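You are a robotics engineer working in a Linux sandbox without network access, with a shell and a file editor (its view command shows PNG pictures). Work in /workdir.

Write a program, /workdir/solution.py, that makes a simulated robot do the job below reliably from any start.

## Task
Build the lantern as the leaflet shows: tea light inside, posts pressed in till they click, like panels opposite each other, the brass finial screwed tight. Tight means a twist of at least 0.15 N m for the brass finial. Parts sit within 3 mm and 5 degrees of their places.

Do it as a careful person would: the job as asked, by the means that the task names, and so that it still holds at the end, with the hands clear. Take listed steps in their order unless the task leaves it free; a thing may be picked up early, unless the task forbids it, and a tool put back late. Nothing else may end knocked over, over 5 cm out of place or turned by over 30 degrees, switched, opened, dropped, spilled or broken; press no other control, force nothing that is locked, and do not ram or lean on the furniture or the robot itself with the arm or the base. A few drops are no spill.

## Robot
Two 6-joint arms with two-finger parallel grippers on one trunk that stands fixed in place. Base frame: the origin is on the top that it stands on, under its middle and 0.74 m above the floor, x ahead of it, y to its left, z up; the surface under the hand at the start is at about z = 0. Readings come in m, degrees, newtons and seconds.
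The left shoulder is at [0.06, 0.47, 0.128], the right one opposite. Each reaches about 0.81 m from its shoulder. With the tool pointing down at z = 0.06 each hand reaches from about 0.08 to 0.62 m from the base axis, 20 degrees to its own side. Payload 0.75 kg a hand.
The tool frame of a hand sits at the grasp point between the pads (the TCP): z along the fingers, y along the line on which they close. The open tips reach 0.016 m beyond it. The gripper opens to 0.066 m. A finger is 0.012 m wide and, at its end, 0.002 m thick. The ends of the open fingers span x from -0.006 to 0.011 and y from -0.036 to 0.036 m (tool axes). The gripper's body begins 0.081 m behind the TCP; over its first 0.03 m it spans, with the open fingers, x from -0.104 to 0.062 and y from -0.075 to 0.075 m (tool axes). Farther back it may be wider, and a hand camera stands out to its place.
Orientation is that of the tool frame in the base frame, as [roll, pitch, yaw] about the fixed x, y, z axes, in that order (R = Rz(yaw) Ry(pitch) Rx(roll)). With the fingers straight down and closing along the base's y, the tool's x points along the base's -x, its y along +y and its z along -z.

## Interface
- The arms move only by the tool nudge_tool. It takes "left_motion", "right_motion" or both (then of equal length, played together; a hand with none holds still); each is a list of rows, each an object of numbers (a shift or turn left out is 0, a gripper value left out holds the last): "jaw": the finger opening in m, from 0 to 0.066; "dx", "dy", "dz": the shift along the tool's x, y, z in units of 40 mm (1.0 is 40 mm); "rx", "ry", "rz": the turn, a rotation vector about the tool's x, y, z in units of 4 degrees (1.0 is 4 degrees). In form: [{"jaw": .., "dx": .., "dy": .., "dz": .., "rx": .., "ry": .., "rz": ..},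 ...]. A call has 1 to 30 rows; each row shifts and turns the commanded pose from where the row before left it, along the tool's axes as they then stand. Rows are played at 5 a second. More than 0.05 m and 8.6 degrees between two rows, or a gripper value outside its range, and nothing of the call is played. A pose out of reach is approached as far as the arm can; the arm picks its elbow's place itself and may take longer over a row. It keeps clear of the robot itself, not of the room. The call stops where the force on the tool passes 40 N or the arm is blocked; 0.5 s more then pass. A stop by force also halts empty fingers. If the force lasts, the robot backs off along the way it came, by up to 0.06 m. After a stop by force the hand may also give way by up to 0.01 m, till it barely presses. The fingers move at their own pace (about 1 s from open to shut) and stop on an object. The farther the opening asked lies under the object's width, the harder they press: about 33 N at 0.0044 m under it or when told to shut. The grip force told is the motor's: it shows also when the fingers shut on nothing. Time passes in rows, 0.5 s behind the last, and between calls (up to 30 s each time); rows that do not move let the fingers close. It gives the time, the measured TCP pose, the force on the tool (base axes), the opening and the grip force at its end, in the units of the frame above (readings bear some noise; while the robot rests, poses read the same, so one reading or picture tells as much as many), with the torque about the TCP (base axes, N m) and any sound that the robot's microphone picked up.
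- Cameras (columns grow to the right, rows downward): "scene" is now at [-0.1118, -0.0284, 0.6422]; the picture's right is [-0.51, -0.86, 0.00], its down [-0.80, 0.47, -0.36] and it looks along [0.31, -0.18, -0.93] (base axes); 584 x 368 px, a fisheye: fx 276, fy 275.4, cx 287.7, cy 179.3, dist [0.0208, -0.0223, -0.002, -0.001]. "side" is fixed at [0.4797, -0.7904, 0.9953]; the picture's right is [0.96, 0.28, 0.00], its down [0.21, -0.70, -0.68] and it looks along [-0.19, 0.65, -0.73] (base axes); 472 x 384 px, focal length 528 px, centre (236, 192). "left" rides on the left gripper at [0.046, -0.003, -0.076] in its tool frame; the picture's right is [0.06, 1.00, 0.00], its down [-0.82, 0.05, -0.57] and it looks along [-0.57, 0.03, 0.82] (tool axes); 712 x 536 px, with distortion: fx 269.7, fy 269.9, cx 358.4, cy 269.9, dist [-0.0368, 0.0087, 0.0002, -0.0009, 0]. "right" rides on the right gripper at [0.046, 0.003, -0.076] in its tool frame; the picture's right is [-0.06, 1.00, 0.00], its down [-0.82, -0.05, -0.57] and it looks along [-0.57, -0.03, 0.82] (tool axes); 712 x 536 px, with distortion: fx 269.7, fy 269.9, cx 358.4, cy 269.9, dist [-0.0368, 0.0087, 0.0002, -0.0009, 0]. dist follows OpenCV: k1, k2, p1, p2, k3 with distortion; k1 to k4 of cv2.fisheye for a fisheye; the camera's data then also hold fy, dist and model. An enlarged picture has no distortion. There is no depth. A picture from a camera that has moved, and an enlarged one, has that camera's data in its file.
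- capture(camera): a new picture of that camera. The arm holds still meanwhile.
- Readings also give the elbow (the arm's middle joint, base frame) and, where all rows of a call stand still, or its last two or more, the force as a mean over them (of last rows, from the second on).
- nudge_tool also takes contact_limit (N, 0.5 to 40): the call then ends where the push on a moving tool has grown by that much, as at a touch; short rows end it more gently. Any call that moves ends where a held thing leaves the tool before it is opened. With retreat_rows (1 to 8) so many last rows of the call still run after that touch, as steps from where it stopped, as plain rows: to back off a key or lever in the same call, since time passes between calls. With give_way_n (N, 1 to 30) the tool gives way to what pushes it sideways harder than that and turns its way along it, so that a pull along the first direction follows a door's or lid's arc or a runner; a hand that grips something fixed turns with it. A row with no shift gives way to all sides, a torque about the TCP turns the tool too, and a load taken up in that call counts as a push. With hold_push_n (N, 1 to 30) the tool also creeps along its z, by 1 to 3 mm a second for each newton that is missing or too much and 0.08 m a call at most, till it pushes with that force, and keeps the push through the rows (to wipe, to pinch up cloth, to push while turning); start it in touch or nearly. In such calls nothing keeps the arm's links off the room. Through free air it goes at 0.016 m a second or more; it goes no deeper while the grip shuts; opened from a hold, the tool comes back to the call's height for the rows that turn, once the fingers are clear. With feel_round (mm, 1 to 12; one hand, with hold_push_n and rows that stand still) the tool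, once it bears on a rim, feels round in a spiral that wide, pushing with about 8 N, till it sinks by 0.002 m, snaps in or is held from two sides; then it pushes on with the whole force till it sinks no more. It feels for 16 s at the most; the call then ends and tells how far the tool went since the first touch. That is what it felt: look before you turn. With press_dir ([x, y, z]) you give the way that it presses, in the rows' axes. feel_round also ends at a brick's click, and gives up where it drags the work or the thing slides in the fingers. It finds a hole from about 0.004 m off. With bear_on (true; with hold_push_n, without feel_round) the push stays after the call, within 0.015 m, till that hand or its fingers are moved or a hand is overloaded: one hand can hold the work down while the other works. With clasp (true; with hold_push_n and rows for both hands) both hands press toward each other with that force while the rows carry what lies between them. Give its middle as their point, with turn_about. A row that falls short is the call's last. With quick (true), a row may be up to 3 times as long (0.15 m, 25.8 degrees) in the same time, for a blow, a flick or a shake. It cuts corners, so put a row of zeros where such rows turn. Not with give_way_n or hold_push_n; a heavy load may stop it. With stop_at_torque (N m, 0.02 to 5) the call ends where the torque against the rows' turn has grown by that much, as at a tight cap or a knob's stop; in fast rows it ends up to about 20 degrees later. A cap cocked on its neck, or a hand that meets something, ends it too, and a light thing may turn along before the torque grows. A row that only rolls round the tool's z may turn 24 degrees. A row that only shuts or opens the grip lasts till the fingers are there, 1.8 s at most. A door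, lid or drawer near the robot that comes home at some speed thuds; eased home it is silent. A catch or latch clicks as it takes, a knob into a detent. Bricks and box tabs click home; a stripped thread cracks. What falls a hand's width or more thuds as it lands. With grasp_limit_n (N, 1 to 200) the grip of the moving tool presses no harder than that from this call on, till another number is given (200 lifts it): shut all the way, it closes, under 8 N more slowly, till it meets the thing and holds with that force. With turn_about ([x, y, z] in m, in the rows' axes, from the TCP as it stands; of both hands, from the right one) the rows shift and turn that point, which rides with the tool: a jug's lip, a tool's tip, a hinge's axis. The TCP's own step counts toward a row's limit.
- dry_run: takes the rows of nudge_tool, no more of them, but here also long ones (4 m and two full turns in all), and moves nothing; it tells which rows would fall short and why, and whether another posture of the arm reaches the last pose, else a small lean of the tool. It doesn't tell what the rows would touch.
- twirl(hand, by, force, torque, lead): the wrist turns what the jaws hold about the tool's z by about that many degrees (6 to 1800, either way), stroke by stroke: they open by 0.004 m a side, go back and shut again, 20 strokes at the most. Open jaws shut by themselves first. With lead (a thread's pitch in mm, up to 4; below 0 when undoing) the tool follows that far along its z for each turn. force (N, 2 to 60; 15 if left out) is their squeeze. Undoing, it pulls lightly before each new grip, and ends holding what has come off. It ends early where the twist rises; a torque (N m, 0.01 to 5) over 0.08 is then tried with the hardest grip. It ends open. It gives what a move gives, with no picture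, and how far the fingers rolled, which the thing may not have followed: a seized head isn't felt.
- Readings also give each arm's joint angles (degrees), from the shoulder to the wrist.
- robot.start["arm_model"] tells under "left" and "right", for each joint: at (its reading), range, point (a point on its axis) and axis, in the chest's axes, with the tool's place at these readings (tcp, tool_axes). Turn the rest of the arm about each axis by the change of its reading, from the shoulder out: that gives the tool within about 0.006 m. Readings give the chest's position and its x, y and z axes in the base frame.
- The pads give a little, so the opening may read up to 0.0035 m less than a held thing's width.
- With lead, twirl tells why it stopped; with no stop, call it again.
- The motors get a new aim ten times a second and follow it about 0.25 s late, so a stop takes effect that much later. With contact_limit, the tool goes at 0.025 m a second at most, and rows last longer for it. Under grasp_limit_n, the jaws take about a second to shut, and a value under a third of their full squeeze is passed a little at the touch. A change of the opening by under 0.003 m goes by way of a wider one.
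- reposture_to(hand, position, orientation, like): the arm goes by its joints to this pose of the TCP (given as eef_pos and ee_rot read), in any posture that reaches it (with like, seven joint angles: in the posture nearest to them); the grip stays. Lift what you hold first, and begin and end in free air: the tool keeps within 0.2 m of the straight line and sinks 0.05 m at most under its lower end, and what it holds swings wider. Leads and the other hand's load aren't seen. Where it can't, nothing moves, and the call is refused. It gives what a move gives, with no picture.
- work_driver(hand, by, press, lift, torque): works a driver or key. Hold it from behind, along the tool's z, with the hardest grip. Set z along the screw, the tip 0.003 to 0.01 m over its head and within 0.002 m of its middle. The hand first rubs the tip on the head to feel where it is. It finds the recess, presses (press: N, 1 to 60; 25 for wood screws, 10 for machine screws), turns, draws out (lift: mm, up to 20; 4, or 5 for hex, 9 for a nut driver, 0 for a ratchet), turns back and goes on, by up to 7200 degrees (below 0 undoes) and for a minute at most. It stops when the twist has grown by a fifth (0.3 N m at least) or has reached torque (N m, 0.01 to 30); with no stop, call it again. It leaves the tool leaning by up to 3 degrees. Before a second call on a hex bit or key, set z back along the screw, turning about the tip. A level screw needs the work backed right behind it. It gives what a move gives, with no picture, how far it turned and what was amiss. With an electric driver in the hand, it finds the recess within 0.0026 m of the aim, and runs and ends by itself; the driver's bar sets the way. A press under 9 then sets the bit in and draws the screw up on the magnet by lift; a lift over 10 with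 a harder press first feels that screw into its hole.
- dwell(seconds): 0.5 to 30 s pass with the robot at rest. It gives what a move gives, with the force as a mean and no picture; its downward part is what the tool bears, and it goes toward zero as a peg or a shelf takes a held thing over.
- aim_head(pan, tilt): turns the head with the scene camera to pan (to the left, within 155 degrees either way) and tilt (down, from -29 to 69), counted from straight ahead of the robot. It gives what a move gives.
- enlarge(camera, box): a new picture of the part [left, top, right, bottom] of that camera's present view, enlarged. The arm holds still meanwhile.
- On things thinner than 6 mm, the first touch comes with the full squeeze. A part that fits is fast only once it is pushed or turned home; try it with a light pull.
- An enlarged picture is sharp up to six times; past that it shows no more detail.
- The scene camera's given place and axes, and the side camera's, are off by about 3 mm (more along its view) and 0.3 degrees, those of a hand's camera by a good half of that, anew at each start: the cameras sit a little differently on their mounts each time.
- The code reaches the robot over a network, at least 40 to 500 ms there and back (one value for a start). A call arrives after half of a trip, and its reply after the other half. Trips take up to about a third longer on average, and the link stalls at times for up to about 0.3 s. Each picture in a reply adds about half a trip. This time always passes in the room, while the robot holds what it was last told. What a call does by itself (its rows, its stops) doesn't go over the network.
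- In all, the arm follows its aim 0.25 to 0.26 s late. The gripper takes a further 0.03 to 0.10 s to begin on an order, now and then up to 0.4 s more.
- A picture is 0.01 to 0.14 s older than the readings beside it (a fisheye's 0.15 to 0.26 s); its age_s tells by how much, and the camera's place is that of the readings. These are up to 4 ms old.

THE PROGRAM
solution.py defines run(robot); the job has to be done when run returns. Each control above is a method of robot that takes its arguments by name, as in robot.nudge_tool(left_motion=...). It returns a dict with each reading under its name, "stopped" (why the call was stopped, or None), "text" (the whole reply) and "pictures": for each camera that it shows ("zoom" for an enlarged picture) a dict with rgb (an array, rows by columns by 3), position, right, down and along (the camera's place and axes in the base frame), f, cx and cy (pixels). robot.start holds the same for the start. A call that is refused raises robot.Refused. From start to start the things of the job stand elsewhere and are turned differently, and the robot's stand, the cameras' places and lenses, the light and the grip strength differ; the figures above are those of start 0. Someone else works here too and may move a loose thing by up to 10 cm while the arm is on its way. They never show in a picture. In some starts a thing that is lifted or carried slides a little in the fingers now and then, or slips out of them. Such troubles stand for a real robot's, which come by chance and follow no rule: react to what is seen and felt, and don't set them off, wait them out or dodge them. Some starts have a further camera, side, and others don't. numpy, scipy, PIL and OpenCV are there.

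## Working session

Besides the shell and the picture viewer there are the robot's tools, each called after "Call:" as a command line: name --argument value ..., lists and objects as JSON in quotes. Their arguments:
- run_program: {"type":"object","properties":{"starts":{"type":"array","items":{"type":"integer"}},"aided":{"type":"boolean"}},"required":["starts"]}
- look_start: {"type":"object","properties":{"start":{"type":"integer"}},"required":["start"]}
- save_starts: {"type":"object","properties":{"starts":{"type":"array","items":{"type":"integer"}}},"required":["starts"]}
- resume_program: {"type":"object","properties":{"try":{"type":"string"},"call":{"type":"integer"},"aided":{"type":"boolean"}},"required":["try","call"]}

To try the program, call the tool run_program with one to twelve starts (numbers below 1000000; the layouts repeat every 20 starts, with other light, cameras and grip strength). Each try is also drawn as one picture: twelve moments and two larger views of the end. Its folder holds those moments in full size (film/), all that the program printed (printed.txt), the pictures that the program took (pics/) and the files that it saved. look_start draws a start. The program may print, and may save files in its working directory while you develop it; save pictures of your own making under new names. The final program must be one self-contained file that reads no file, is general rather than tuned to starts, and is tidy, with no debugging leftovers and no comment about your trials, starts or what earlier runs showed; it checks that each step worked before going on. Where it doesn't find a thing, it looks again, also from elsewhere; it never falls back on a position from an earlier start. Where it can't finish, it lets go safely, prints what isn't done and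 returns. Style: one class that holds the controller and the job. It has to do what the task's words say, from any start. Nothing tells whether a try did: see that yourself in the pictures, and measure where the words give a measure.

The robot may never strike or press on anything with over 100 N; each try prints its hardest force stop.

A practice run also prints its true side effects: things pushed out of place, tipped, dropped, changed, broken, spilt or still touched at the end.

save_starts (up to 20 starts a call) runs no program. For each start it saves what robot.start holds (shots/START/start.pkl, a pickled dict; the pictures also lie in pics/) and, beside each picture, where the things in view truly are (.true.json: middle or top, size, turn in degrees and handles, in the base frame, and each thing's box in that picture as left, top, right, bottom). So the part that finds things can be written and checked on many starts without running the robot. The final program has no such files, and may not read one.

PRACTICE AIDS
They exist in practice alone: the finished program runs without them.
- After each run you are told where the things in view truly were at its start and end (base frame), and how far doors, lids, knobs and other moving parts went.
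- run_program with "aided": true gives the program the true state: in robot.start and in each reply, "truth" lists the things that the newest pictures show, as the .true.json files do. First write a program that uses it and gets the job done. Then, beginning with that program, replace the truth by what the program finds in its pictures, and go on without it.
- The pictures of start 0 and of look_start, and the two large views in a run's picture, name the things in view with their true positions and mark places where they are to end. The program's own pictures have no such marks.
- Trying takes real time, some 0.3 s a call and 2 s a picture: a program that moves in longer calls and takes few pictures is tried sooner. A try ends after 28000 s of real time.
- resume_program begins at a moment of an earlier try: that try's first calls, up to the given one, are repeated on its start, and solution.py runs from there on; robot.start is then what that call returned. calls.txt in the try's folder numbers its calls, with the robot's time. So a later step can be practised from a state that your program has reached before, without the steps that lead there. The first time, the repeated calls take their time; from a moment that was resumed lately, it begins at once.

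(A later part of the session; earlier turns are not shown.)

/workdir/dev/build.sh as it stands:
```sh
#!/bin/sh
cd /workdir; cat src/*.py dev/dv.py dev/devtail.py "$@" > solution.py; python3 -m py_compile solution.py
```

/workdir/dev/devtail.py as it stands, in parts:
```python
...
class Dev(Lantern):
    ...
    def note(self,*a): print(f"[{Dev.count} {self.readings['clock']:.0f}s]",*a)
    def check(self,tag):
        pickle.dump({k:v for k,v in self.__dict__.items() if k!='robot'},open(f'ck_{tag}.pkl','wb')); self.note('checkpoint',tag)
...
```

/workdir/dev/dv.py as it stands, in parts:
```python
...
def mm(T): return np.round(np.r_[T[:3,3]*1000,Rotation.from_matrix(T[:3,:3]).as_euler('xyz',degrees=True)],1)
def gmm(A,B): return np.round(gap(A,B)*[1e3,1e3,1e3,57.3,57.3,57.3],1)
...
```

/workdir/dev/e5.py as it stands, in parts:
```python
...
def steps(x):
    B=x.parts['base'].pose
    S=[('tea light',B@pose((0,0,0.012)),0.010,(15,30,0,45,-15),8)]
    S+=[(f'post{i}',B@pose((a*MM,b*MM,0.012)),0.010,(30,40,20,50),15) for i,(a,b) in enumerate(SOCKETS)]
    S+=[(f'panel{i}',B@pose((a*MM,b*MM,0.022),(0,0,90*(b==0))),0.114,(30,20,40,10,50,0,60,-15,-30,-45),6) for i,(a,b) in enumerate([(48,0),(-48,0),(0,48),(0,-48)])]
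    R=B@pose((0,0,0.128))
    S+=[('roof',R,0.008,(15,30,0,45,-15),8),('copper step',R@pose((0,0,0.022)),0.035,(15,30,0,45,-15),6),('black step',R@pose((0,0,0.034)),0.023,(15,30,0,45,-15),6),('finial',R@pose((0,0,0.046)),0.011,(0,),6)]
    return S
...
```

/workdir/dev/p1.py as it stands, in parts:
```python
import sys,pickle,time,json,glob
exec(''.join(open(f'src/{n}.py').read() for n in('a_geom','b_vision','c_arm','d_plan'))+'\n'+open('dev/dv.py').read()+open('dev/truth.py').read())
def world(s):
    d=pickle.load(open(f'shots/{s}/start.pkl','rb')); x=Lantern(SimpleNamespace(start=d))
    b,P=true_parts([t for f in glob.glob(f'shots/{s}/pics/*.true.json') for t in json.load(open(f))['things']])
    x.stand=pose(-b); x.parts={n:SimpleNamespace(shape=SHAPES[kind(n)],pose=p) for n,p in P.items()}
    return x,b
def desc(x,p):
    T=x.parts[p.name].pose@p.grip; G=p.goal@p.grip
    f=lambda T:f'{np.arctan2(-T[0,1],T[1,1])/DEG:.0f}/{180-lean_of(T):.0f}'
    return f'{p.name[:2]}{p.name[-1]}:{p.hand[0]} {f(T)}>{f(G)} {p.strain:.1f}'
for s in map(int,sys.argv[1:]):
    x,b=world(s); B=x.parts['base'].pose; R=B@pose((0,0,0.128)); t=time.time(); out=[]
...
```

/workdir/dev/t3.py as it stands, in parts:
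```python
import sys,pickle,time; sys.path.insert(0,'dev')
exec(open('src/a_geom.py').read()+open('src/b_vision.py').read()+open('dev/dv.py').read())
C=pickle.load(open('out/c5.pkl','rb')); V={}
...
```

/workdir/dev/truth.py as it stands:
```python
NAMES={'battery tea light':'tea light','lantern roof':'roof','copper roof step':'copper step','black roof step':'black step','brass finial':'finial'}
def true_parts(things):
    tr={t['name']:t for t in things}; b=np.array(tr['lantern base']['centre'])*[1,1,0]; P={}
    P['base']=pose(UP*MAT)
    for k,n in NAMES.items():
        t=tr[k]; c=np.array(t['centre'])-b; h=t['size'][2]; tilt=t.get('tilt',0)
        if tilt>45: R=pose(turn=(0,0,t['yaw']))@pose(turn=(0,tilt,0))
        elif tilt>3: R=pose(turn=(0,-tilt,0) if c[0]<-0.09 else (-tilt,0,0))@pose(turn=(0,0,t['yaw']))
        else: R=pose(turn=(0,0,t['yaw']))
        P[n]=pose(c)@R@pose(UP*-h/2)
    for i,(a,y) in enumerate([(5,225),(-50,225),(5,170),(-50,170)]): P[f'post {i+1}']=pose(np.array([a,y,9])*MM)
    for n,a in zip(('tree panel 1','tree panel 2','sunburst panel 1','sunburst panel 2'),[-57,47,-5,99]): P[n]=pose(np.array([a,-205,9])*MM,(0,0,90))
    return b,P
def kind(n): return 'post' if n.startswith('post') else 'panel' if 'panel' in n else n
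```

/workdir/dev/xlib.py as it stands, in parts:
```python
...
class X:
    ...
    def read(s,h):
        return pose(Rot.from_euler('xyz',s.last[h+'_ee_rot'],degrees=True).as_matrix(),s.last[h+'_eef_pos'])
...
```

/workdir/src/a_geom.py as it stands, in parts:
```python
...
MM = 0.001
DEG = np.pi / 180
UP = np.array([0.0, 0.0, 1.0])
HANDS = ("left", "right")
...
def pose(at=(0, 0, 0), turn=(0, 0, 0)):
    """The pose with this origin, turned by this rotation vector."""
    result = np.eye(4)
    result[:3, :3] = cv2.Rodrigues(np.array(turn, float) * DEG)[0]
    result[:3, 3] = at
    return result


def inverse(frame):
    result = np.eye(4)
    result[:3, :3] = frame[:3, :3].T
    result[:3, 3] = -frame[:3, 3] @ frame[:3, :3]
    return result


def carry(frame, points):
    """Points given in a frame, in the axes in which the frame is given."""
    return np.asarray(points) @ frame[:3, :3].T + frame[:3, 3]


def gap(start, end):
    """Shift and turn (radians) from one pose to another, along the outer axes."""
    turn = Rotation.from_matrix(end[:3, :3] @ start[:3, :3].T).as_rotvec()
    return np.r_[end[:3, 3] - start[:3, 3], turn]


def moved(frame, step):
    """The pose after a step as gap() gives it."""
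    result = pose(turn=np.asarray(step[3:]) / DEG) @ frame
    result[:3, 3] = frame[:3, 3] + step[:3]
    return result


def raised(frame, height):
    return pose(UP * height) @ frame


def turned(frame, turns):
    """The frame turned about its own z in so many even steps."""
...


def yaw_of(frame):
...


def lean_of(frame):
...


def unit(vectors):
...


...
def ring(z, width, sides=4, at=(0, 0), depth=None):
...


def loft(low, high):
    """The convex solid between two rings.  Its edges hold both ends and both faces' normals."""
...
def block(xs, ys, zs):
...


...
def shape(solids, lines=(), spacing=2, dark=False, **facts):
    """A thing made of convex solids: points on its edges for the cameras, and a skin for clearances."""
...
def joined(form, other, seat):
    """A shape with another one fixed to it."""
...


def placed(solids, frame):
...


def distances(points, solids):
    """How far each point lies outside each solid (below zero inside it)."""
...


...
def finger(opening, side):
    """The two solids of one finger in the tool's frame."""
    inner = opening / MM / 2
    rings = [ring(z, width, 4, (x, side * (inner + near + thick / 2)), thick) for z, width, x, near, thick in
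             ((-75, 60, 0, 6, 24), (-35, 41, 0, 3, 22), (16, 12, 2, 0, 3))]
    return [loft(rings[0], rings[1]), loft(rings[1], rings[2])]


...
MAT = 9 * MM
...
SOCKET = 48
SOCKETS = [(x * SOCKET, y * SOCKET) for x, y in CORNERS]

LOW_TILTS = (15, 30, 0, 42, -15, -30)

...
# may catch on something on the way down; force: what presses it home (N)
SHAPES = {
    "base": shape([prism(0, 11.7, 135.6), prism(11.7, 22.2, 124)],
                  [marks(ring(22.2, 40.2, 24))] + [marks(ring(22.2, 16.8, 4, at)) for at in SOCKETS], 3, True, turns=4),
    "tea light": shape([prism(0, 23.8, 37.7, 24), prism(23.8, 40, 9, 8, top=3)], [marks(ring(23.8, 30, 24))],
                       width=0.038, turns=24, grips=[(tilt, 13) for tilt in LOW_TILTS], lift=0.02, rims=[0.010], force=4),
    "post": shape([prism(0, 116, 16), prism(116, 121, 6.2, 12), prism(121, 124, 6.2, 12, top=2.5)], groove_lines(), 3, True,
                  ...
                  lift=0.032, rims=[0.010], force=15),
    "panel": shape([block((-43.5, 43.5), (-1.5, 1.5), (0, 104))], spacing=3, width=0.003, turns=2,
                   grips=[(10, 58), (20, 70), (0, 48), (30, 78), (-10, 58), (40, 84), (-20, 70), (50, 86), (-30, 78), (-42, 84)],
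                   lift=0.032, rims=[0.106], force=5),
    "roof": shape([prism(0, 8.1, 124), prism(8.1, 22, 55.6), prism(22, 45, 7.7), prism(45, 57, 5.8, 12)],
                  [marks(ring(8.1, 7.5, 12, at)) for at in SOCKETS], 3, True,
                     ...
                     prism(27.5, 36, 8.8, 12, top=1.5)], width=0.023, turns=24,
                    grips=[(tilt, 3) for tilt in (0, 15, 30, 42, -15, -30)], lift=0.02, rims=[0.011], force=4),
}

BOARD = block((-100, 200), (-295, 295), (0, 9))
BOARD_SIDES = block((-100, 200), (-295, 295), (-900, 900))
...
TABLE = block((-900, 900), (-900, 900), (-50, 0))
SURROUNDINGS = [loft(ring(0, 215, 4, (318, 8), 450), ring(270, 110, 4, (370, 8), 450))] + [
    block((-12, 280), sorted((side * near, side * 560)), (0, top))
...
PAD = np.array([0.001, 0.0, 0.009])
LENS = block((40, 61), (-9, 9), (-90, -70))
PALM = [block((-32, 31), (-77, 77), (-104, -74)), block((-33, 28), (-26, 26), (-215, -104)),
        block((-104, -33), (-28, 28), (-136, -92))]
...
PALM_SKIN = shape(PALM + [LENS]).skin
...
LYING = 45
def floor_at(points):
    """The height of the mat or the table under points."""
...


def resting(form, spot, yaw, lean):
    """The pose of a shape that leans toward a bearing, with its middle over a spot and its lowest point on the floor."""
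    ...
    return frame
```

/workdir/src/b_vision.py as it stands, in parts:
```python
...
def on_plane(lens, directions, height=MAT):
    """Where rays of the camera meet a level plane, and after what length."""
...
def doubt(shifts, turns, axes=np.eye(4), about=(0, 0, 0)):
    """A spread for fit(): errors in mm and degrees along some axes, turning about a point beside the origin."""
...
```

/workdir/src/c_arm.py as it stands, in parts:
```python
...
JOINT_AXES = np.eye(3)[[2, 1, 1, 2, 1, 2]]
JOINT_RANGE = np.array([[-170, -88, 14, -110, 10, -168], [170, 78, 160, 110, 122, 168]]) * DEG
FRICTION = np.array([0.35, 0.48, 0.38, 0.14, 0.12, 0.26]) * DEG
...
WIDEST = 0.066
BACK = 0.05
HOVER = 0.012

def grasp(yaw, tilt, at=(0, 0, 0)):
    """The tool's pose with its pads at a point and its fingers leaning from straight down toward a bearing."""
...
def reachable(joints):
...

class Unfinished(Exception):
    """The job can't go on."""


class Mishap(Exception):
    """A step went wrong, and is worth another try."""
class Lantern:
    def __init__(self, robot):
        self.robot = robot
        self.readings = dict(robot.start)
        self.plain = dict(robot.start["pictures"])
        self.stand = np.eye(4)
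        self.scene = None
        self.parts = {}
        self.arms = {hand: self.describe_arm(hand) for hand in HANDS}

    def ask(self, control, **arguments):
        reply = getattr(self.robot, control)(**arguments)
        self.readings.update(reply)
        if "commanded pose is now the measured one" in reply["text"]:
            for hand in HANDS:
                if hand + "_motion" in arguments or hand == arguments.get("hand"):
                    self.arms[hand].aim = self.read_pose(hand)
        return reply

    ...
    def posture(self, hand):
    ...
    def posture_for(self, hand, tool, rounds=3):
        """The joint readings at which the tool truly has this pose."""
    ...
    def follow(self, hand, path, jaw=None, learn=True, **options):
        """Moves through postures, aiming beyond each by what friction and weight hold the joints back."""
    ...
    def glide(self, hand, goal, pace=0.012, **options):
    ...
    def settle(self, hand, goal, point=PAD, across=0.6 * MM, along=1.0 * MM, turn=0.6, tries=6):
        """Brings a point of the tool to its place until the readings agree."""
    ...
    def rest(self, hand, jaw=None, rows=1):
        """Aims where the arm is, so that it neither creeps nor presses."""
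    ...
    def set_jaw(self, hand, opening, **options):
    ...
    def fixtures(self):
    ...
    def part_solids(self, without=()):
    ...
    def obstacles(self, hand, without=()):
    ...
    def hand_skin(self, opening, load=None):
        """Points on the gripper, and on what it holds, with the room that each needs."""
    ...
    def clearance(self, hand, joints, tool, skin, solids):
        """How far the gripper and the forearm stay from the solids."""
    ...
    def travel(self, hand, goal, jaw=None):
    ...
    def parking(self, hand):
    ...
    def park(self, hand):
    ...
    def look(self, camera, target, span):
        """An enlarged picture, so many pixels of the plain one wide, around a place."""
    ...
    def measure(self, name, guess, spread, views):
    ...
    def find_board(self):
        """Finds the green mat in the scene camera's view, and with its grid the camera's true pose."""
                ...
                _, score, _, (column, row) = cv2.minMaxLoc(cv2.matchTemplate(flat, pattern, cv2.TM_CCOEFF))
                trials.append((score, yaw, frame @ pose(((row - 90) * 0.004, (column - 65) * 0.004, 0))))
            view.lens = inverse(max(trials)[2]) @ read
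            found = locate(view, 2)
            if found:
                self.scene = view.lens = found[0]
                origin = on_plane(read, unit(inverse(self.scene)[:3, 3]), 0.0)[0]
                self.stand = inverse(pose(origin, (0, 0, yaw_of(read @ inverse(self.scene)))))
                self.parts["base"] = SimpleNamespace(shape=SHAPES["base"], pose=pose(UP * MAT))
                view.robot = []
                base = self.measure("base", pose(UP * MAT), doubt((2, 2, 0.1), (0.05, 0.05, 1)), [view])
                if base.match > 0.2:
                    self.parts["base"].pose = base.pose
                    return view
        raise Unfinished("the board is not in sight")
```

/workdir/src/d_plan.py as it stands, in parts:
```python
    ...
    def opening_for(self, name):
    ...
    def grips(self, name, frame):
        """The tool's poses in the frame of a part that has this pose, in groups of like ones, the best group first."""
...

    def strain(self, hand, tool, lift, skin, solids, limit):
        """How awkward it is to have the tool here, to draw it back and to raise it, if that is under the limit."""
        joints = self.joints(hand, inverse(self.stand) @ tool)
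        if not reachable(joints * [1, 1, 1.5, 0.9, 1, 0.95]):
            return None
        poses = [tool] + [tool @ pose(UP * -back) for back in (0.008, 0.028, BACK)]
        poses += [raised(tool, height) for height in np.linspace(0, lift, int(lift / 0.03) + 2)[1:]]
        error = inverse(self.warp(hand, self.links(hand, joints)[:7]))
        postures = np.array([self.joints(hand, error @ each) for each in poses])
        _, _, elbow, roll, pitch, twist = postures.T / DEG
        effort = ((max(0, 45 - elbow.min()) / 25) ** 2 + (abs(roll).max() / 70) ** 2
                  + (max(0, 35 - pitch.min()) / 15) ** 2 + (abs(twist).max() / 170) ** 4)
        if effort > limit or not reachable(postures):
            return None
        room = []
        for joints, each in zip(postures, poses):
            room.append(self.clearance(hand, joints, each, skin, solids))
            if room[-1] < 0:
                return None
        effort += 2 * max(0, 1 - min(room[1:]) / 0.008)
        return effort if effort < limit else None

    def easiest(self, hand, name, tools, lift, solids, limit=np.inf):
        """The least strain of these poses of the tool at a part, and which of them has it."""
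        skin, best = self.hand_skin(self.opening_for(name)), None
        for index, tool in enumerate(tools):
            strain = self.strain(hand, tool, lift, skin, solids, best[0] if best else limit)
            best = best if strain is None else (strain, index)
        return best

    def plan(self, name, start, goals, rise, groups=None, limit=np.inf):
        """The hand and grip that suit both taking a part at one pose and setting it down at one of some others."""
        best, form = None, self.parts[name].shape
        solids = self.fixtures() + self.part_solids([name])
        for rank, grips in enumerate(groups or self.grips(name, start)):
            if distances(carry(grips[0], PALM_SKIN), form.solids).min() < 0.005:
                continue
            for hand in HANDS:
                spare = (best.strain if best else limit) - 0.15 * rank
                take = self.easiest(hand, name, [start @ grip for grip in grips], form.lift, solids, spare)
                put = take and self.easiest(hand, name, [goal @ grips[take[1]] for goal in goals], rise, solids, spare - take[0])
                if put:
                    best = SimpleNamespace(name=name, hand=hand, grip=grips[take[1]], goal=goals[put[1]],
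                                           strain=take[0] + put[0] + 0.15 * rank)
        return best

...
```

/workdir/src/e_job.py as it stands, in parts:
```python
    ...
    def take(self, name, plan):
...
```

View /workdir/out/a.png

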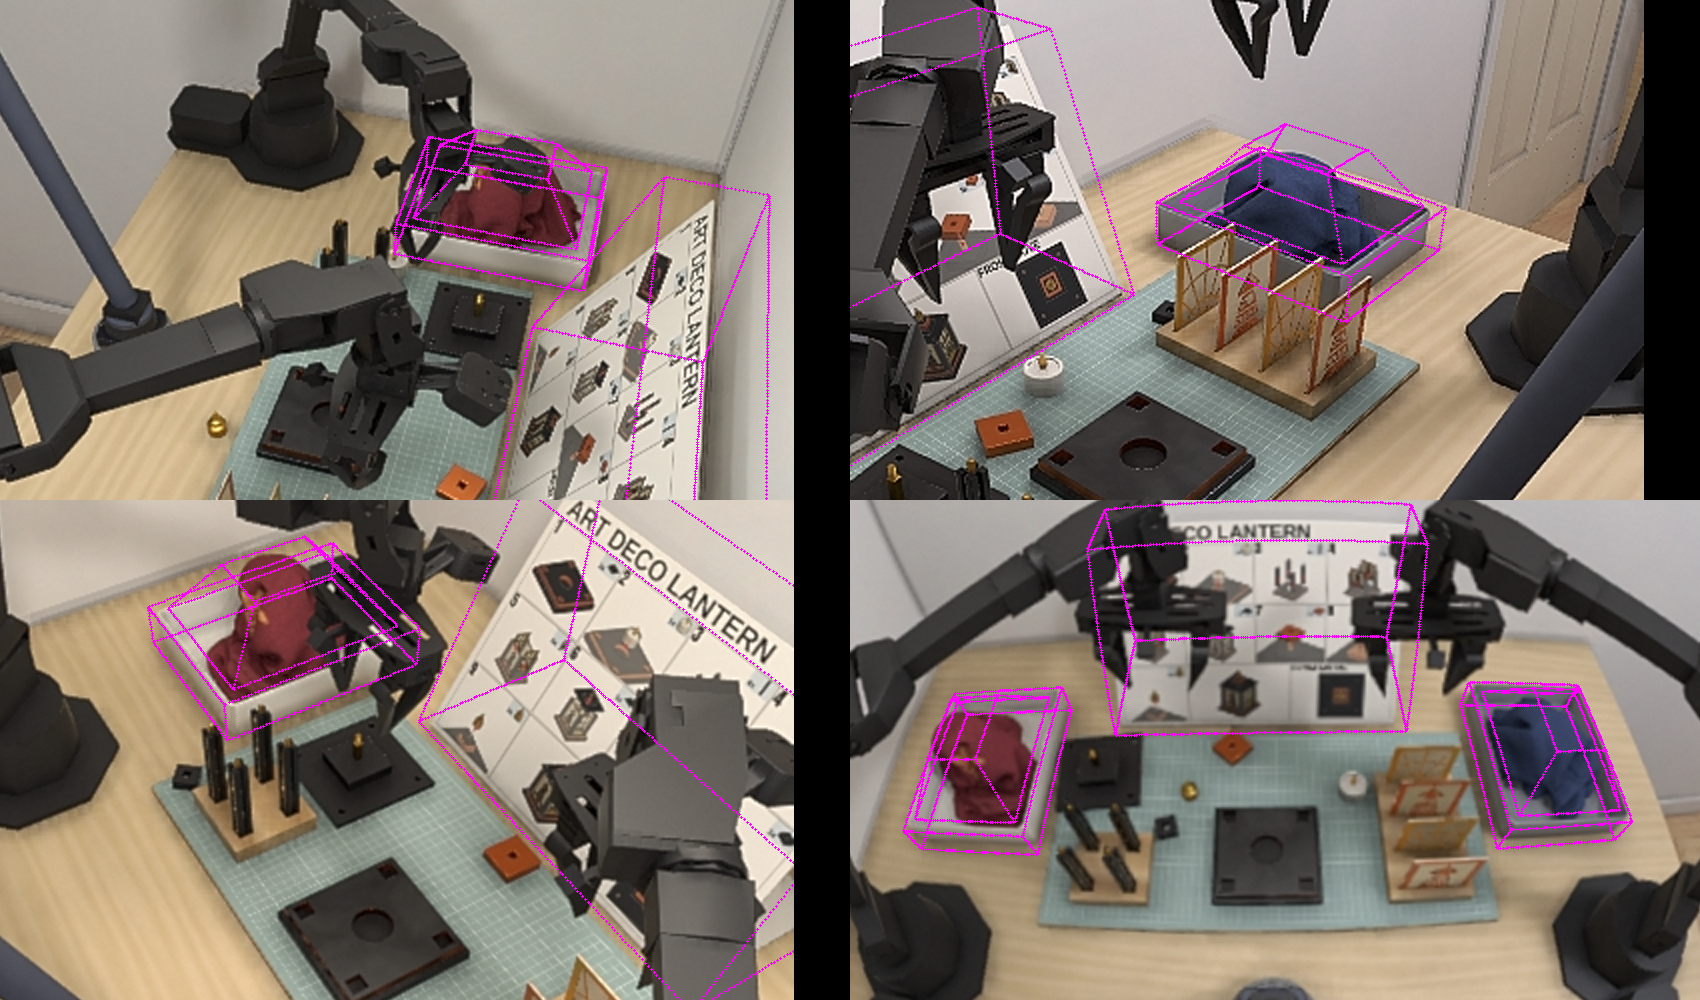

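```bash
cd /workdir; python3 - <<'E'
s=open('src/a_geom.py').read()
a=s.index('SURROUNDINGS = '); b=s.index('PAD = ')
s=s[:a]+'''LEAFLET = loft(ring(0, 215, 4, (318, 8), 450), ring(270, 110, 4, (370, 8), 450))
TRAYS = [block((3, 265), sorted((side * 317, side * 520)), (0, 55)) for side in (1, -1)]
SHIRTS = [loft(ring(55, 220, 4, (135, y), 170), ring(125, 110, 4, (135, y), 80)) for y in (420, -420)]
SURROUNDINGS = [LEAFLET] + TRAYS + SHIRTS

'''+s[b:]
open('src/a_geom.py','w').write(s)
E
(python3 dev/p1.py 0 1 2 3 4 5 6 7 8 9 > out/p1a.txt 2>&1 &  python3 dev/p1.py 10 11 12 13 14 15 16 17 18 19 > out/p1b.txt 2>&1; wait); cat out/p1a.txt out/p1b.txt | python3 -c "
import sys,re
for l in sys.stdin:
    h,*r=l.split('s ',1); it=r[0].strip().split(' | ')
    print(h,[i for i in it if 'FAIL' in i or '{' in i or float(i.split()[-1])>2.2])"
```

```text
0 [ 0.27 -0.04] 7 ['**FAIL tea light']
1 [0.21 0.01] 4 ['tr1:l -90/40>180/40 2.3', 'blp:l 105/0>-90/0 2.3']
2 [0.32 0.1 ] 8 ['**FAIL tea light', '{fil:l 47/15>-75/15 0.7 at [-200.   20.] lean 0}']
3 [ 0.27 -0.04] 5 []
4 [0.27 0.01] 10 ['tr1:l -90/40>-0/40 2.3', '**FAIL copper step', '**FAIL finial']
5 [0.21 0.06] 4 ['**FAIL post 2', '**FAIL finial']
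6 [0.27 0.01] 9 ['tr1:l -90/40>-0/40 2.3', '**FAIL finial']
7 [0.32 0.01] 24 ['tr1:l -90/40>-0/40 3.0', 'blp:r 38/42>90/42 3.0', '**FAIL finial']
8 [0.27 0.06] 7 ['{fil:r 84/0>75/0 0.8 at [-160. -160.] lean 0}']
9 [0.27 0.06] 6 ['**FAIL black step', '{fil:r -13/0>75/0 0.0 at [-160. -160.] lean 0}']
10 [0.27 0.01] 11 ['tr1:l -90/40>-0/40 2.3', '**FAIL roof', 'blp:l 87/15>180/15 3.2', '**FAIL finial']
11 [0.32 0.01] 8 ['tr1:l -90/40>-0/40 3.0', '**FAIL copper step', '**FAIL finial']
12 [0.21 0.06] 5 ['**FAIL post 2', '**FAIL black step', '**FAIL finial']
13 [0.27 0.01] 11 ['tr1:l -90/40>-0/40 2.3', '**FAIL black step', '**FAIL finial']
14 [0.27 0.06] 6 ['{fil:r 63/0>90/0 0.0 at [-160. -160.] lean 0}']
15 [0.32 0.01] 11 ['tr1:l -90/40>-0/40 3.0', '**FAIL black step', '**FAIL finial']
16 [0.21 0.06] 5 ['**FAIL tea light', '**FAIL post 2', '**FAIL copper step', '**FAIL finial']
17 [0.27 0.01] 12 ['tr1:l -90/40>-0/40 2.3', '**FAIL copper step', '**FAIL black step', '**FAIL finial']
18 [ 0.17 -0.04] 6 ['**FAIL tree panel 1', 'blp:r -49/15>90/15 2.5', '**FAIL finial']
19 [0.27 0.06] 5 ['{fil:r 71/30>-0/30 2.2 at [-160. -160.] lean 0}']
```

```bash
cd /workdir; python3 - <<'E'
s=open('src/d_plan.py').read()
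s=s.replace('''        if not reachable(joints * [1, 1, 1.5, 0.9, 1, 0.95]):
            return None
        poses = [tool] + [tool @ pose(UP * -back) for back in (0.008, 0.028, BACK)]
''','''        if not reachable(joints):
            return None
        poses = [tool] + [tool @ pose(UP * -share * back) for share in (0.2, 0.55, 1)]
''')
s=s.replace("def strain(self, hand, tool, lift, skin, solids, limit):","def strain(self, hand, tool, back, lift, skin, solids, limit):")
s=s.replace("def easiest(self, hand, name, tools, lift, solids, limit=np.inf):","def easiest(self, hand, name, tools, back, lift, solids, limit=np.inf):")
s=s.replace("self.strain(hand, tool, lift, skin","self.strain(hand, tool, back, lift, skin")
s=s.replace("for grip in grips], form.lift, solids, spare)","for grip in grips], BACK, form.lift, solids, spare)")
s=s.replace('''                put = take and self.easiest(hand, name, [goal @ grips[take[1]] for goal in goals], rise, solids, spare - take[0])
''','''                put = take and self.easiest(hand, name, [goal @ grips[take[1]] for goal in goals], AWAY, rise, solids,
                                            spare - take[0])
''')
open('src/d_plan.py','w').write(s)
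s=open('src/c_arm.py').read()
s=s.replace("BACK = 0.05\n","BACK = 0.045\nAWAY = 0.02\n").replace("[[-170, -88, 14, -110, 10, -168], [170, 78, 160, 110, 122, 168]]","[[-170, -88, 9, -110, 10, -168], [170, 78, 160, 110, 122, 168]]").replace("HOVER = 0.012","HOVER = 0.01")
open('src/c_arm.py','w').write(s)
E
cat > dev/p1s.sh <<'E'
(python3 dev/p1.py 0 1 2 3 4 5 6 7 8 9 > out/p1a.txt 2>&1 &  python3 dev/p1.py 10 11 12 13 14 15 16 17 18 19 > out/p1b.txt 2>&1; wait); cat out/p1a.txt out/p1b.txt | python3 -c "
import sys,re
for l in sys.stdin:
    h,*r=l.split('s ',1); it=r[0].strip().split(' | ')
    print(h,[i for i in it if 'FAIL' in i or '{' in i or float(i.split()[-1])>2.4])"
E
sh dev/p1s.sh; python3 - <<'E'
import pickle,numpy as np
d=pickle.load(open('/workdir/shots/0/start.pkl','rb')); m=d['arm_model']['left']; print({k:np.round(v,3).tolist() for k,v in m.items()})
E
```

```text
0 [ 0.27 -0.04] 6 []
1 [0.21 0.01] 7 ['tr1:l -90/40>-0/40 2.5']
2 [0.32 0.1 ] 11 ['**FAIL tea light', '{fil:l 47/15>-75/15 1.0 at [-200.   20.] lean 0}']
3 [ 0.27 -0.04] 6 []
4 [0.27 0.01] 7 ['tr1:l -90/40>-0/40 2.7', '**FAIL copper step']
5 [0.21 0.06] 8 ['{fil:r -87/30>150/30 3.5 at [-200.  120.] lean 0}']
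6 [0.27 0.01] 6 ['tr1:l -90/40>-0/40 2.7']
7 [0.32 0.01] 80 ['tr1:l -90/40>-0/40 3.4', 'blp:l -52/30>-90/30 2.5', '**FAIL finial']
8 [0.27 0.06] 7 ['{fil:r 84/30>105/30 2.5 at [-200.  120.] lean 0}']
9 [0.27 0.06] 6 ['{fil:r 2/30>120/30 1.2 at [-200.  120.] lean 0}']
10 [0.27 0.01] 7 ['tr1:l -90/40>-0/40 2.7']
11 [0.32 0.01] 12 ['tr1:l -90/40>-0/40 3.4', '**FAIL copper step', '**FAIL finial']
12 [0.21 0.06] 7 []
13 [0.27 0.01] 8 ['tr1:l -90/40>-0/40 2.7', '**FAIL black step']
14 [0.27 0.06] 7 ['{fil:r 3/30>120/30 1.2 at [-200.  120.] lean 0}']
15 [0.32 0.01] 14 ['tr1:l -90/40>-0/40 3.4', '**FAIL finial']
16 [0.21 0.06] 6 ['**FAIL finial']
17 [0.27 0.01] 8 ['tr1:l -90/40>-0/40 2.7', 'cop:l -63/30>-90/30 3.4', '**FAIL black step', 'fil:l 15/0>-15/0 2.5']
18 [ 0.17 -0.04] 8 ['{fil:r -79/15>105/15 1.4 at [-200. -140.] lean 0}']
19 [0.27 0.06] 8 ['{fil:r 101/30>120/30 1.5 at [-200.  120.] lean 0}']Traceback (most recent call last):
  File "<stdin>", line 2, in <module>
    return _wrapfunc(a, 'round', decimals=decimals, out=out)
    return _wrapit(obj, method, *args, **kwds)
    result = getattr(arr, method)(*args, **kwds)
numpy._core._exceptions._UFuncOutputCastingError: Cannot cast ufunc 'multiply' output from dtype('float64') to dtype('bool') with casting rule 'same_kind'
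```

```bash
cd /workdir; python3 - <<'E'
s=open('src/a_geom.py').read()
s=s.replace("((-75, 60, 0, 6, 24), (-35, 41","((-80, 60, 0, 6, 24), (-35, 41").replace("block((-32, 31), (-77, 77), (-104, -74))","block((-32, 31), (-76, 76), (-104, -80))")
s=s.replace("LOW_TILTS = (15, 30, 0, 42, -15, -30)","LOW_TILTS = (15, 30, 0, 42, -15, -30, 7, 22, 36, -7, -22)")
s=s.replace("grips=[(tilt, 13) for tilt in LOW_TILTS], lift=0.02, rims=[0.010], force=4),","grips=[(tilt, 15) for tilt in LOW_TILTS], lift=0.02, rims=[0.010], force=4),")
s=s.replace('''    "panel": shape([block((-43.5, 43.5), (-1.5, 1.5), (0, 104))], spacing=3, width=0.003, turns=2,
                   grips=[(10, 58), (20, 70), (0, 48), (30, 78), (-10, 58), (40, 84), (-20, 70), (50, 86), (-30, 78), (-42, 84)],
                   lift=0.032, rims=[0.106], force=5),
''','''    "tree panel": PANEL,
    "sunburst panel": PANEL,
''')
s=s.replace('''SHAPES = {
''','''PANEL = shape([block((-43.5, 43.5), (-1.5, 1.5), (0, 104))], spacing=3, width=0.003, turns=2,
              grips=[(10, 58), (20, 70), (0, 48), (30, 78), (-10, 58), (40, 84), (-20, 70), (50, 86), (-30, 78), (-42, 84)],
              lift=0.032, rims=[0.106], force=5)
SHAPES = {
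''')
s=s.replace("grips=[(tilt, 3) for tilt in (0, 15, 30, 42, -15, -30)], lift","grips=[(tilt, 3) for tilt in sorted(LOW_TILTS, key=abs)], lift")
s=s.replace('''BOARD = block''','''# The leaflet's steps, each with the seat of its part in the frame of the base
STEPS = [(kind, pose(np.array(at) * MM, (0, 0, yaw))) for kind, at, yaw in (
    ("tea light", (0, 0, 12), 0), *[("post", (x, y, 12), 0) for x, y in SOCKETS],
    ("tree panel", (0, SOCKET, 22), 0), ("tree panel", (0, -SOCKET, 22), 0),
    ("sunburst panel", (SOCKET, 0, 22), 90), ("sunburst panel", (-SOCKET, 0, 22), 90),
    ("roof", (0, 0, 128), 0), ("copper step", (0, 0, 150), 0), ("black step", (0, 0, 162), 0), ("finial", (0, 0, 174), 0))]

BOARD = block''')
open('src/a_geom.py','w').write(s)
s=open('src/c_arm.py').read()
s=s.replace("        self.parts = {}\n","        self.parts = {}\n        self.steps = list(STEPS)\n        self.sounds = []\n")
s=s.replace('''        self.readings.update(reply)
''','''        self.readings.update(reply)
        self.sounds.append(str(reply.get("heard", "")))
''')
s=s.replace('''self.parts["base"] = SimpleNamespace(shape=SHAPES["base"], pose=pose(UP * MAT))''','''self.parts["base"] = new_part("base", pose(UP * MAT))''')
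s=s.replace('''class Unfinished(''','''def new_part(kind, frame=None):
    """A part of the kit: its pose if known, its pose in the tool's frame while held, and in the base's once fitted."""
    return SimpleNamespace(kind=kind, shape=SHAPES[kind], pose=frame, hold=None, seat=None)


class Unfinished(''')
open('src/c_arm.py','w').write(s)
s=open('src/d_plan.py').read()
a=s.index('    def plan(self')
s=s[:a]+'''    def plan(self, name, start, goals, rise, solids, groups=None, limit=np.inf):
        """The hand and grip that suit both taking a part at one pose and setting it down at one of some others."""
        best, form = None, self.parts[name].shape
        for rank, grips in enumerate(groups or self.grips(name, start)):
            if distances(carry(grips[0], PALM_SKIN), form.solids).min() < 0.005:
                continue
            for hand in HANDS:
                spare = (best.strain if best else limit) - 0.15 * rank
                take = self.easiest(hand, name, [start @ grip for grip in grips], BACK, form.lift, solids, spare)
                put = take and self.easiest(hand, name, [goal @ grips[take[1]] for goal in goals], AWAY, rise, solids,
                                            spare - take[0])
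                if put:
                    best = SimpleNamespace(name=name, hand=hand, grip=grips[take[1]], goal=goals[put[1]],
                                           strain=take[0] + put[0] + 0.15 * rank)
        return best

    def site(self, name):
        """The solids that will stand about when a part's turn comes, and the pose of its seat."""
        kinds = [kind for kind, _ in self.steps]
        turn, base = kinds.index(self.parts[name].kind), self.parts["base"].pose
        gone = [other for other, part in self.parts.items() if part.kind in kinds[:turn] and part.seat is None]
        built = [solid for kind, seat in self.steps[:turn] for solid in placed(SHAPES[kind].solids, base @ seat)]
        return self.fixtures() + self.part_solids([name, *gone]) + built, base @ self.steps[turn][1]

    def plan_fitting(self, name, start, limit=np.inf):
        """A plan that ends with the part in its seat."""
        part, (solids, seat) = self.parts[name], self.site(name)
        rise = part.shape.rims[0] + HOVER
        if lean_of(start) > LYING and part.kind != "post":
            return None
        if part.kind != "finial":
            return self.plan(name, start, turned(seat, part.shape.turns), rise, solids, limit=limit)
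        # The wrist screws it on, so it is held along its axis; that leans a little if the arm is too short otherwise.
        for lean, most in ((0, 3), (1.5, 3), (3, 4), (4.5, limit)):
            axes = [unit(np.cross(seat[:3, 3] - carry(self.stand, arm.shoulder), UP)) for arm in self.arms.values()]
            goals = [goal for axis in axes for goal in turned(moved(seat, np.r_[0, 0, 0, axis * lean * DEG]), 6)]
            plan = self.plan(name, start, goals, rise, solids, self.grips(name, start)[:1], most)
            if plan:
                return plan
        return None

    def free_spots(self, name, solids):
        """Level places with room around them that both arms reach, the best first."""
        spots = np.array([(x, y, 0) for x in np.arange(-0.2, 0.17, 0.02) for y in np.arange(-0.26, 0.27, 0.02)])
        spots[:, 2] = floor_at(spots)
        size = np.linalg.norm(self.parts[name].shape.corners - self.parts[name].shape.corners.mean(0), axis=1).max()
        low, high = [distances(spots + UP * height, solids[2:]).min(1) for height in (0.008, 0.1)]
        reach = np.max([np.linalg.norm(spots - carry(self.stand, arm.shoulder), axis=1) for arm in self.arms.values()], 0)
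        level = abs(distances(spots, [BOARD_SIDES])[:, 0]) > size + 0.004
        merit = np.minimum(low - size, 0.04) + np.minimum(high, 0.1) - 0.4 * np.maximum(reach, 0.55)
        merit[~level | (low < size + 0.012)] = -np.inf
        chosen = []
        while len(chosen) < 6 and merit.max() > -np.inf:
            chosen.append(spots[merit.argmax()])
            merit[np.linalg.norm(spots - chosen[-1], axis=1) < 0.06] = -np.inf
        return chosen

    def plan_detour(self, name, start, solids, again=True):
        """A plan that sets the part down somewhere from where it is easier to go on: upright, if it lies."""
        part, lean = self.parts[name], lean_of(start)
        leans = [0] if lean < LYING else [lean] if part.kind == "post" else [max(0, lean - 94), *[lean] * again]
        spots = self.free_spots(name, solids + self.site(name)[0][2:])
        for lean, spot in [(lean, spot) for lean in leans for spot in spots]:
            goals = [resting(part.shape, spot, yaw, lean) for yaw in range(0, 360, 30)]
            for _ in range(1 if lean < LYING else 6):
                plan = self.plan(name, start, goals, HOVER, solids)
                if not plan:
                    break
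                after = plan.goal if lean > LYING else resting(part.shape, spot, yaw_of(plan.goal), 0)
                if self.plan_fitting(name, after, 4) or (lean > LYING and again and self.plan_detour(name, after, solids, False)):
                    return plan
                goals = [goal for goal in goals if abs(gap(goal, plan.goal)).max() > 0.6]
        return None
'''
open('src/d_plan.py','w').write(s)
s=open('dev/truth.py').read()
s=s.replace("def kind(n): return 'post' if n.startswith('post') else 'panel' if 'panel' in n else n","def kind(n): return n.rstrip(' 1234')")
open('dev/truth.py','w').write(s)
s=open('dev/p1.py').read()
a=s.index('for s in map')
s=s[:a].replace("SimpleNamespace(shape=SHAPES[kind(n)],pose=p)","new_part(kind(n),p)")+'''def detour(x,n,out):
    p=x.plan_detour(n,x.parts[n].pose,x.fixtures()+x.part_solids([n]))
    if not p: out.append('**FAIL '+n); return False
    out.append('{'+desc(x,p)+f' at {np.round(p.goal[:2,3]*1000)} lean {lean_of(p.goal):.0f}'+'}')
    x.parts[n].pose=p.goal if lean_of(p.goal)>LYING else resting(x.parts[n].shape,p.goal[:3,3],yaw_of(p.goal),0); return True
def job(x):
    out=[]
    for n in ('roof','copper step','black step','finial'):
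        P=x.parts[n].pose
        if np.hypot(*P[:2,3])<0.2 and not x.plan_fitting(n,P,2.8) : out.append('{early'); detour(x,n,out)
    while x.steps:
        names=[n for n,p in x.parts.items() if p.kind==x.steps[0][0] and p.seat is None]
        for k in range(4):
            best=None
            for n in names: best=x.plan_fitting(n,x.parts[n].pose,best.strain if best else np.inf) or best
            if best: out.append(desc(x,best)); break
            if not detour(x,names[0],out): break
        p=x.parts[best.name if best else names[0]]; p.seat=x.steps.pop(0)[1]; p.pose=x.parts['base'].pose@p.seat
    return out
if __name__=='__main__':
  for s in map(int,sys.argv[1:]):
    x,b=world(s); t=time.time(); out=job(x)
    print(s,b[:2],f'{time.time()-t:.0f}s',' | '.join(out),flush=True)
'''
open('dev/p1.py','w').write(s)
E
sh dev/p1s.sh
```

```text
0 [ 0.27 -0.04] 7 []
1 [0.21 0.01] 8 ['tr1:l -90/40>-0/40 2.5']
2 [0.32 0.1 ] 9 ['{early', '{fil:l -43/0>-75/0 0.3 at [-160. -160.] lean 0}', 'tet:l -70/36>-150/36 3.3']
3 [ 0.27 -0.04] 6 []
4 [0.27 0.01] 8 ['{early', '{cop:l -71/15>-90/15 0.3 at [-160. -120.] lean 0}', 'tr1:l -90/40>-0/40 2.7']
5 [0.21 0.06] 11 ['{fil:r -87/22>150/22 2.8 at [-180.  100.] lean 0}']
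6 [0.27 0.01] 7 ['tr1:l -90/40>-0/40 2.7']
7 [0.32 0.01] 9 ['tr1:l -90/40>-0/40 3.4', '{fil:r -82/52>90/42 1.2 at [-180.  -95.] lean 22}']
8 [0.27 0.06] 8 ['{early', '{fil:l -81/15>-90/15 1.0 at [-160. -160.] lean 0}']
9 [0.27 0.06] 9 ['{fil:r -13/0>75/0 0.3 at [-160. -160.] lean 0}']
10 [0.27 0.01] 8 ['tr1:l -90/40>-0/40 2.7']
11 [0.32 0.01] 7 ['{early', '{cop:r -4/15>90/15 0.4 at [-180.  -80.] lean 0}', 'tr1:l -90/40>-0/40 3.4', 'fil:r 87/0>-45/3 2.8']
12 [0.21 0.06] 7 []
13 [0.27 0.01] 9 ['{early', '{blp:l -50/14>-30/15 1.0 at [-160.   60.] lean 0}', 'tr1:l -90/40>-0/40 2.7']
14 [0.27 0.06] 9 ['{fil:r 63/0>90/0 0.3 at [-160. -160.] lean 0}']
15 [0.32 0.01] 7 ['tr1:l -90/40>-0/40 3.4', 'fil:l 84/0>-75/3 2.5']
16 [0.21 0.06] 8 ['{early', '**FAIL finial', '**FAIL finial']
17 [0.27 0.01] 8 ['{early', '{cop:l -63/15>60/15 1.4 at [-160. -120.] lean 0}', '{early', '{blp:l -15/15>-90/15 0.3 at [-160.   60.] lean 0}', 'tr1:l -90/40>-0/40 2.7', 'fil:l 15/0>-105/0 2.5']
18 [ 0.17 -0.04] 9 ['{early', '{fil:l -79/22>-75/22 1.2 at [160.  40.] lean 0}']
19 [0.27 0.06] 9 ['{fil:r 71/0>90/0 0.3 at [-160. -160.] lean 0}']
```

```bash
cd /workdir; cat > src/f_job.py <<'E'

    # ------------------------------------------------------------------------ taking and setting down

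    def holding(self, hand):
        width = self.parts[self.arms[hand].held].shape.width
        return max(width - 0.004, 0.0006) < self.readings[hand + "_width"] < width + 0.004

    def take(self, plan):
        hand, name = plan.hand, plan.name
        part, arm = self.parts[name], self.arms[hand]
        self.park(HANDS[hand == "left"])
        self.travel(hand, part.pose @ plan.grip @ pose(UP * -BACK), self.opening_for(name))
        self.confirm(name, hand)
        tool = part.pose @ plan.grip
        if lean_of(part.pose) < 4:
            tool = pose(carry(tool, PAD), (0, 0, yaw_of(part.pose))) @ pose(-carry(plan.grip, PAD)) @ plan.grip
        self.glide(hand, tool @ pose(UP * -0.006))
        self.settle(hand, tool, across=1.3 * MM, along=1.3 * MM, turn=0.8, tries=4)
        self.set_jaw(hand, 0)
        arm.held, part.hold = name, pose(carry(inverse(self.tool(hand)), tool[:3, 3]) * [1, 0, 1]) @ inverse(plan.grip)
        self.note('gripped', gmm(tool, self.tool(hand)), self.readings[hand + "_width"])
        if not self.holding(hand):
            raise Mishap(f"the fingers missed the {name}")
        self.glide(hand, raised(self.tool(hand), part.shape.lift), 0.006)

    def confirm(self, name, hand):
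        part = self.parts[name]
        view = self.look(hand, carry(part.pose, part.shape.corners.mean(0)), 420)
        spread = doubt((1, 1, 0.3), (1, 1, 1.5)) if part.shape.lift > 0.03 else doubt((3, 3, 0.5), (1, 1, 5))
        part.pose = self.measure(name, part.pose, spread, [view]).pose

    def move_base(self, frame):
        """Notes where the base is, with all that is fitted to it."""
        for part in self.parts.values():
            if part.seat is not None:
                part.pose = frame @ part.seat

    def inspect(self, hand):
        """Measures how the held part sits in the fingers and where its seat is, in the same pictures."""
        name, base = self.arms[hand].held, self.parts["base"]
        part = self.parts[name]
        foot = (self.tool(hand) @ part.hold)[:3, 3]
        views = [self.look(hand, foot, 440), self.look("scene", foot * [0.5, 0.5, 1] + UP * 0.02, 110)]
        tool = self.tool(hand)
        part.pose = tool @ part.hold
        seen = self.measure(name, part.pose, doubt((2, 1, 2), (1.5, 3, 1.5), tool, carry(tool, PAD) - foot), views)
        part.pose, part.hold = seen.pose, inverse(tool) @ seen.pose
        roof = self.parts["roof"]
        if roof.seat is None:
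            self.move_base(self.measure("base", base.pose, doubt((2, 2, 0.1), (0.05, 0.05, 1.5)), views).pose)
            return base.pose @ self.steps[0][1]
        self.move_base(self.measure("roof", roof.pose, doubt((2, 2, 0.3), (0.1, 0.1, 1.5)), views).pose @ inverse(roof.seat))
        return base.pose @ self.steps[0][1]

    def height(self, hand, goal):
        return (self.tool(hand) @ self.parts[self.arms[hand].held].hold - goal)[2, 3]

    def lower(self, hand, goal, height, pace):
        """Takes the held part straight to this height over a pose, and tells how far it stays above that."""
        self.glide(hand, raised(goal, height) @ inverse(self.parts[self.arms[hand].held].hold), pace, learn=False)
        return self.height(hand, goal) - height

    def press(self, hand, force, **options):
        down = self.arms[hand].aim[:3, :3].T @ -UP
        return self.ask("nudge_tool", **{hand + "_motion": [{"dz": 0.0}] * 3}, hold_push_n=force, press_dir=down.tolist(), **options)

    def let_go(self, hand):
        name = self.arms[hand].held
        self.parts[name].pose = self.tool(hand) @ self.parts[name].hold
        self.rest(hand)
        self.set_jaw(hand, self.opening_for(name))
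        self.draw_back(hand)

    def draw_back(self, hand):
        self.arms[hand].held = None
        tool, skin, solids = self.tool(hand), self.hand_skin(self.readings[hand + "_width"]), self.obstacles(hand)
        back = AWAY
        for farther in (0.035, 0.05):
            end = tool @ pose(UP * -farther)
            joints = self.posture_for(hand, end)
            if not reachable(joints) or self.clearance(hand, joints, end, skin, solids) < 0.001:
                break
            back = farther
        self.glide(hand, tool @ pose(UP * -back), 0.008)

    def insert(self, plan):
        hand, part = plan.hand, self.parts[plan.name]
        turn = inverse(self.parts["base"].pose @ self.steps[0][1]) @ plan.goal
        self.travel(hand, raised(plan.goal, part.shape.rims[0] + HOVER) @ inverse(part.hold))
        goal = self.inspect(hand) @ turn
        for rim in part.shape.rims:
            for attempt in range(12):
                if attempt % 3 == 2:
                    goal = self.inspect(hand) @ turn
                self.settle(hand, raised(goal, rim + 0.003) @ inverse(part.hold), part.hold[:3, 3], 0.8 * MM, 1.5 * MM, tries=3)
                aimed = gmm(goal, self.tool(hand) @ part.hold)
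                short = self.lower(hand, goal, rim - 0.005, 0.0015)
                self.note('TRY', plan.name, aimed, gmm(goal, self.tool(hand) @ part.hold), self.readings[hand + "_wrist_force"], self.sounds[-1])
                if short < 0.0025 or part.kind == "finial":
                    break
                if part.kind == "post" and attempt:
                    self.press(hand, part.shape.force, feel_round=2)
                    self.note('felt', gmm(goal, self.tool(hand) @ part.hold), self.sounds[-1])
                    if self.height(hand, goal) < rim - 0.004:
                        break
                self.lower(hand, goal, rim + 0.003, 0.004)
            else:
                raise Unfinished(f"the {plan.name} doesn't go in")
        if part.kind == "finial":
            return
        if self.height(hand, goal) > 0.001:
            self.lower(hand, goal, -0.001, 0.004)
        self.note('down', gmm(goal, self.tool(hand) @ part.hold), self.readings[hand + "_wrist_force"], self.sounds[-1])
        if part.kind == "post":
            self.press(hand, part.shape.force)
            self.note('pressed', gmm(goal, self.tool(hand) @ part.hold), self.readings[hand + "_wrist_force"], self.sounds[-1])
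        self.let_go(hand)

    def fit_next(self):
        kind, seat = self.steps[0]
        plan = None
        for name, part in self.parts.items():
            if part.kind == kind and part.seat is None:
                plan = self.plan_fitting(name, part.pose, plan.strain if plan else np.inf) or plan
        part, base = self.parts[plan.name], self.parts["base"]
        self.note('PLAN', plan.name, plan.hand, mm(part.pose @ plan.grip), round(plan.strain, 1))
        self.take(plan)
        self.insert(plan)
        self.steps.pop(0)
        part.seat, part.pose = seat, base.pose @ seat
        if kind == "post":
            base.shape = joined(base.shape, self.parts.pop(plan.name).shape, seat)
        self.check(str(len(self.steps)))
        return plan.hand
E
rm src/e_job.py
sed -i 's/^                self.parts\["base"\] = new_part("base", pose(UP \* MAT))$/&\n                self.parts["base"].seat = np.eye(4)/' src/c_arm.py
cat > dev/e7.py <<'E'
def setup(x):
    for h in HANDS:
        q=x.posture(h); e=x.joints(h,x.parking(h)); x.follow(h,list(np.linspace(q,e,12)[1:]),jaw=0.066)
    x.find_board(); x.note('stand',mm(x.stand))
    b,P=true_parts(x.robot.start['truth']+x.readings['truth'])
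    for n,p in P.items():
        if n!='base': x.parts[n]=new_part(kind(n),p)
    for h,s in zip(HANDS,(1,-1)):
        for yaw,tilt,at in((-90,0,(0.0,0.15,0.22)),(-20,-15,(0.08,0.17,0.21)),(-110,25,(0.03,0.12,0.19))):
            T=grasp(yaw*s,tilt,np.array(at)*[1,s,1]); x.travel(h,T); v=x.look(h,on_plane(x.tool(h)@x.arms[h].mount,np.array([0,-0.25,1]))[0],480)
        x.park(h)
    x.check('setup')
def main(x):
    setup(x)
    while x.steps: h=x.fit_next()
    for k in range(3):
        r=x.ask('twirl',hand=h,by=1800,torque=0.2,lead=1.0); print({k:v for k,v in r.items() if k not in('text','pictures','truth') and not k.startswith(HANDS[h=='left'])}, r['text'][-300:])
        if r['stopped']: break
E
sed -i 's#cat src/\*.py dev/dv.py#cat src/*.py dev/dv.py dev/truth.py#' dev/build.sh; sh dev/build.sh dev/e7.py
```

```text
(no output)
```

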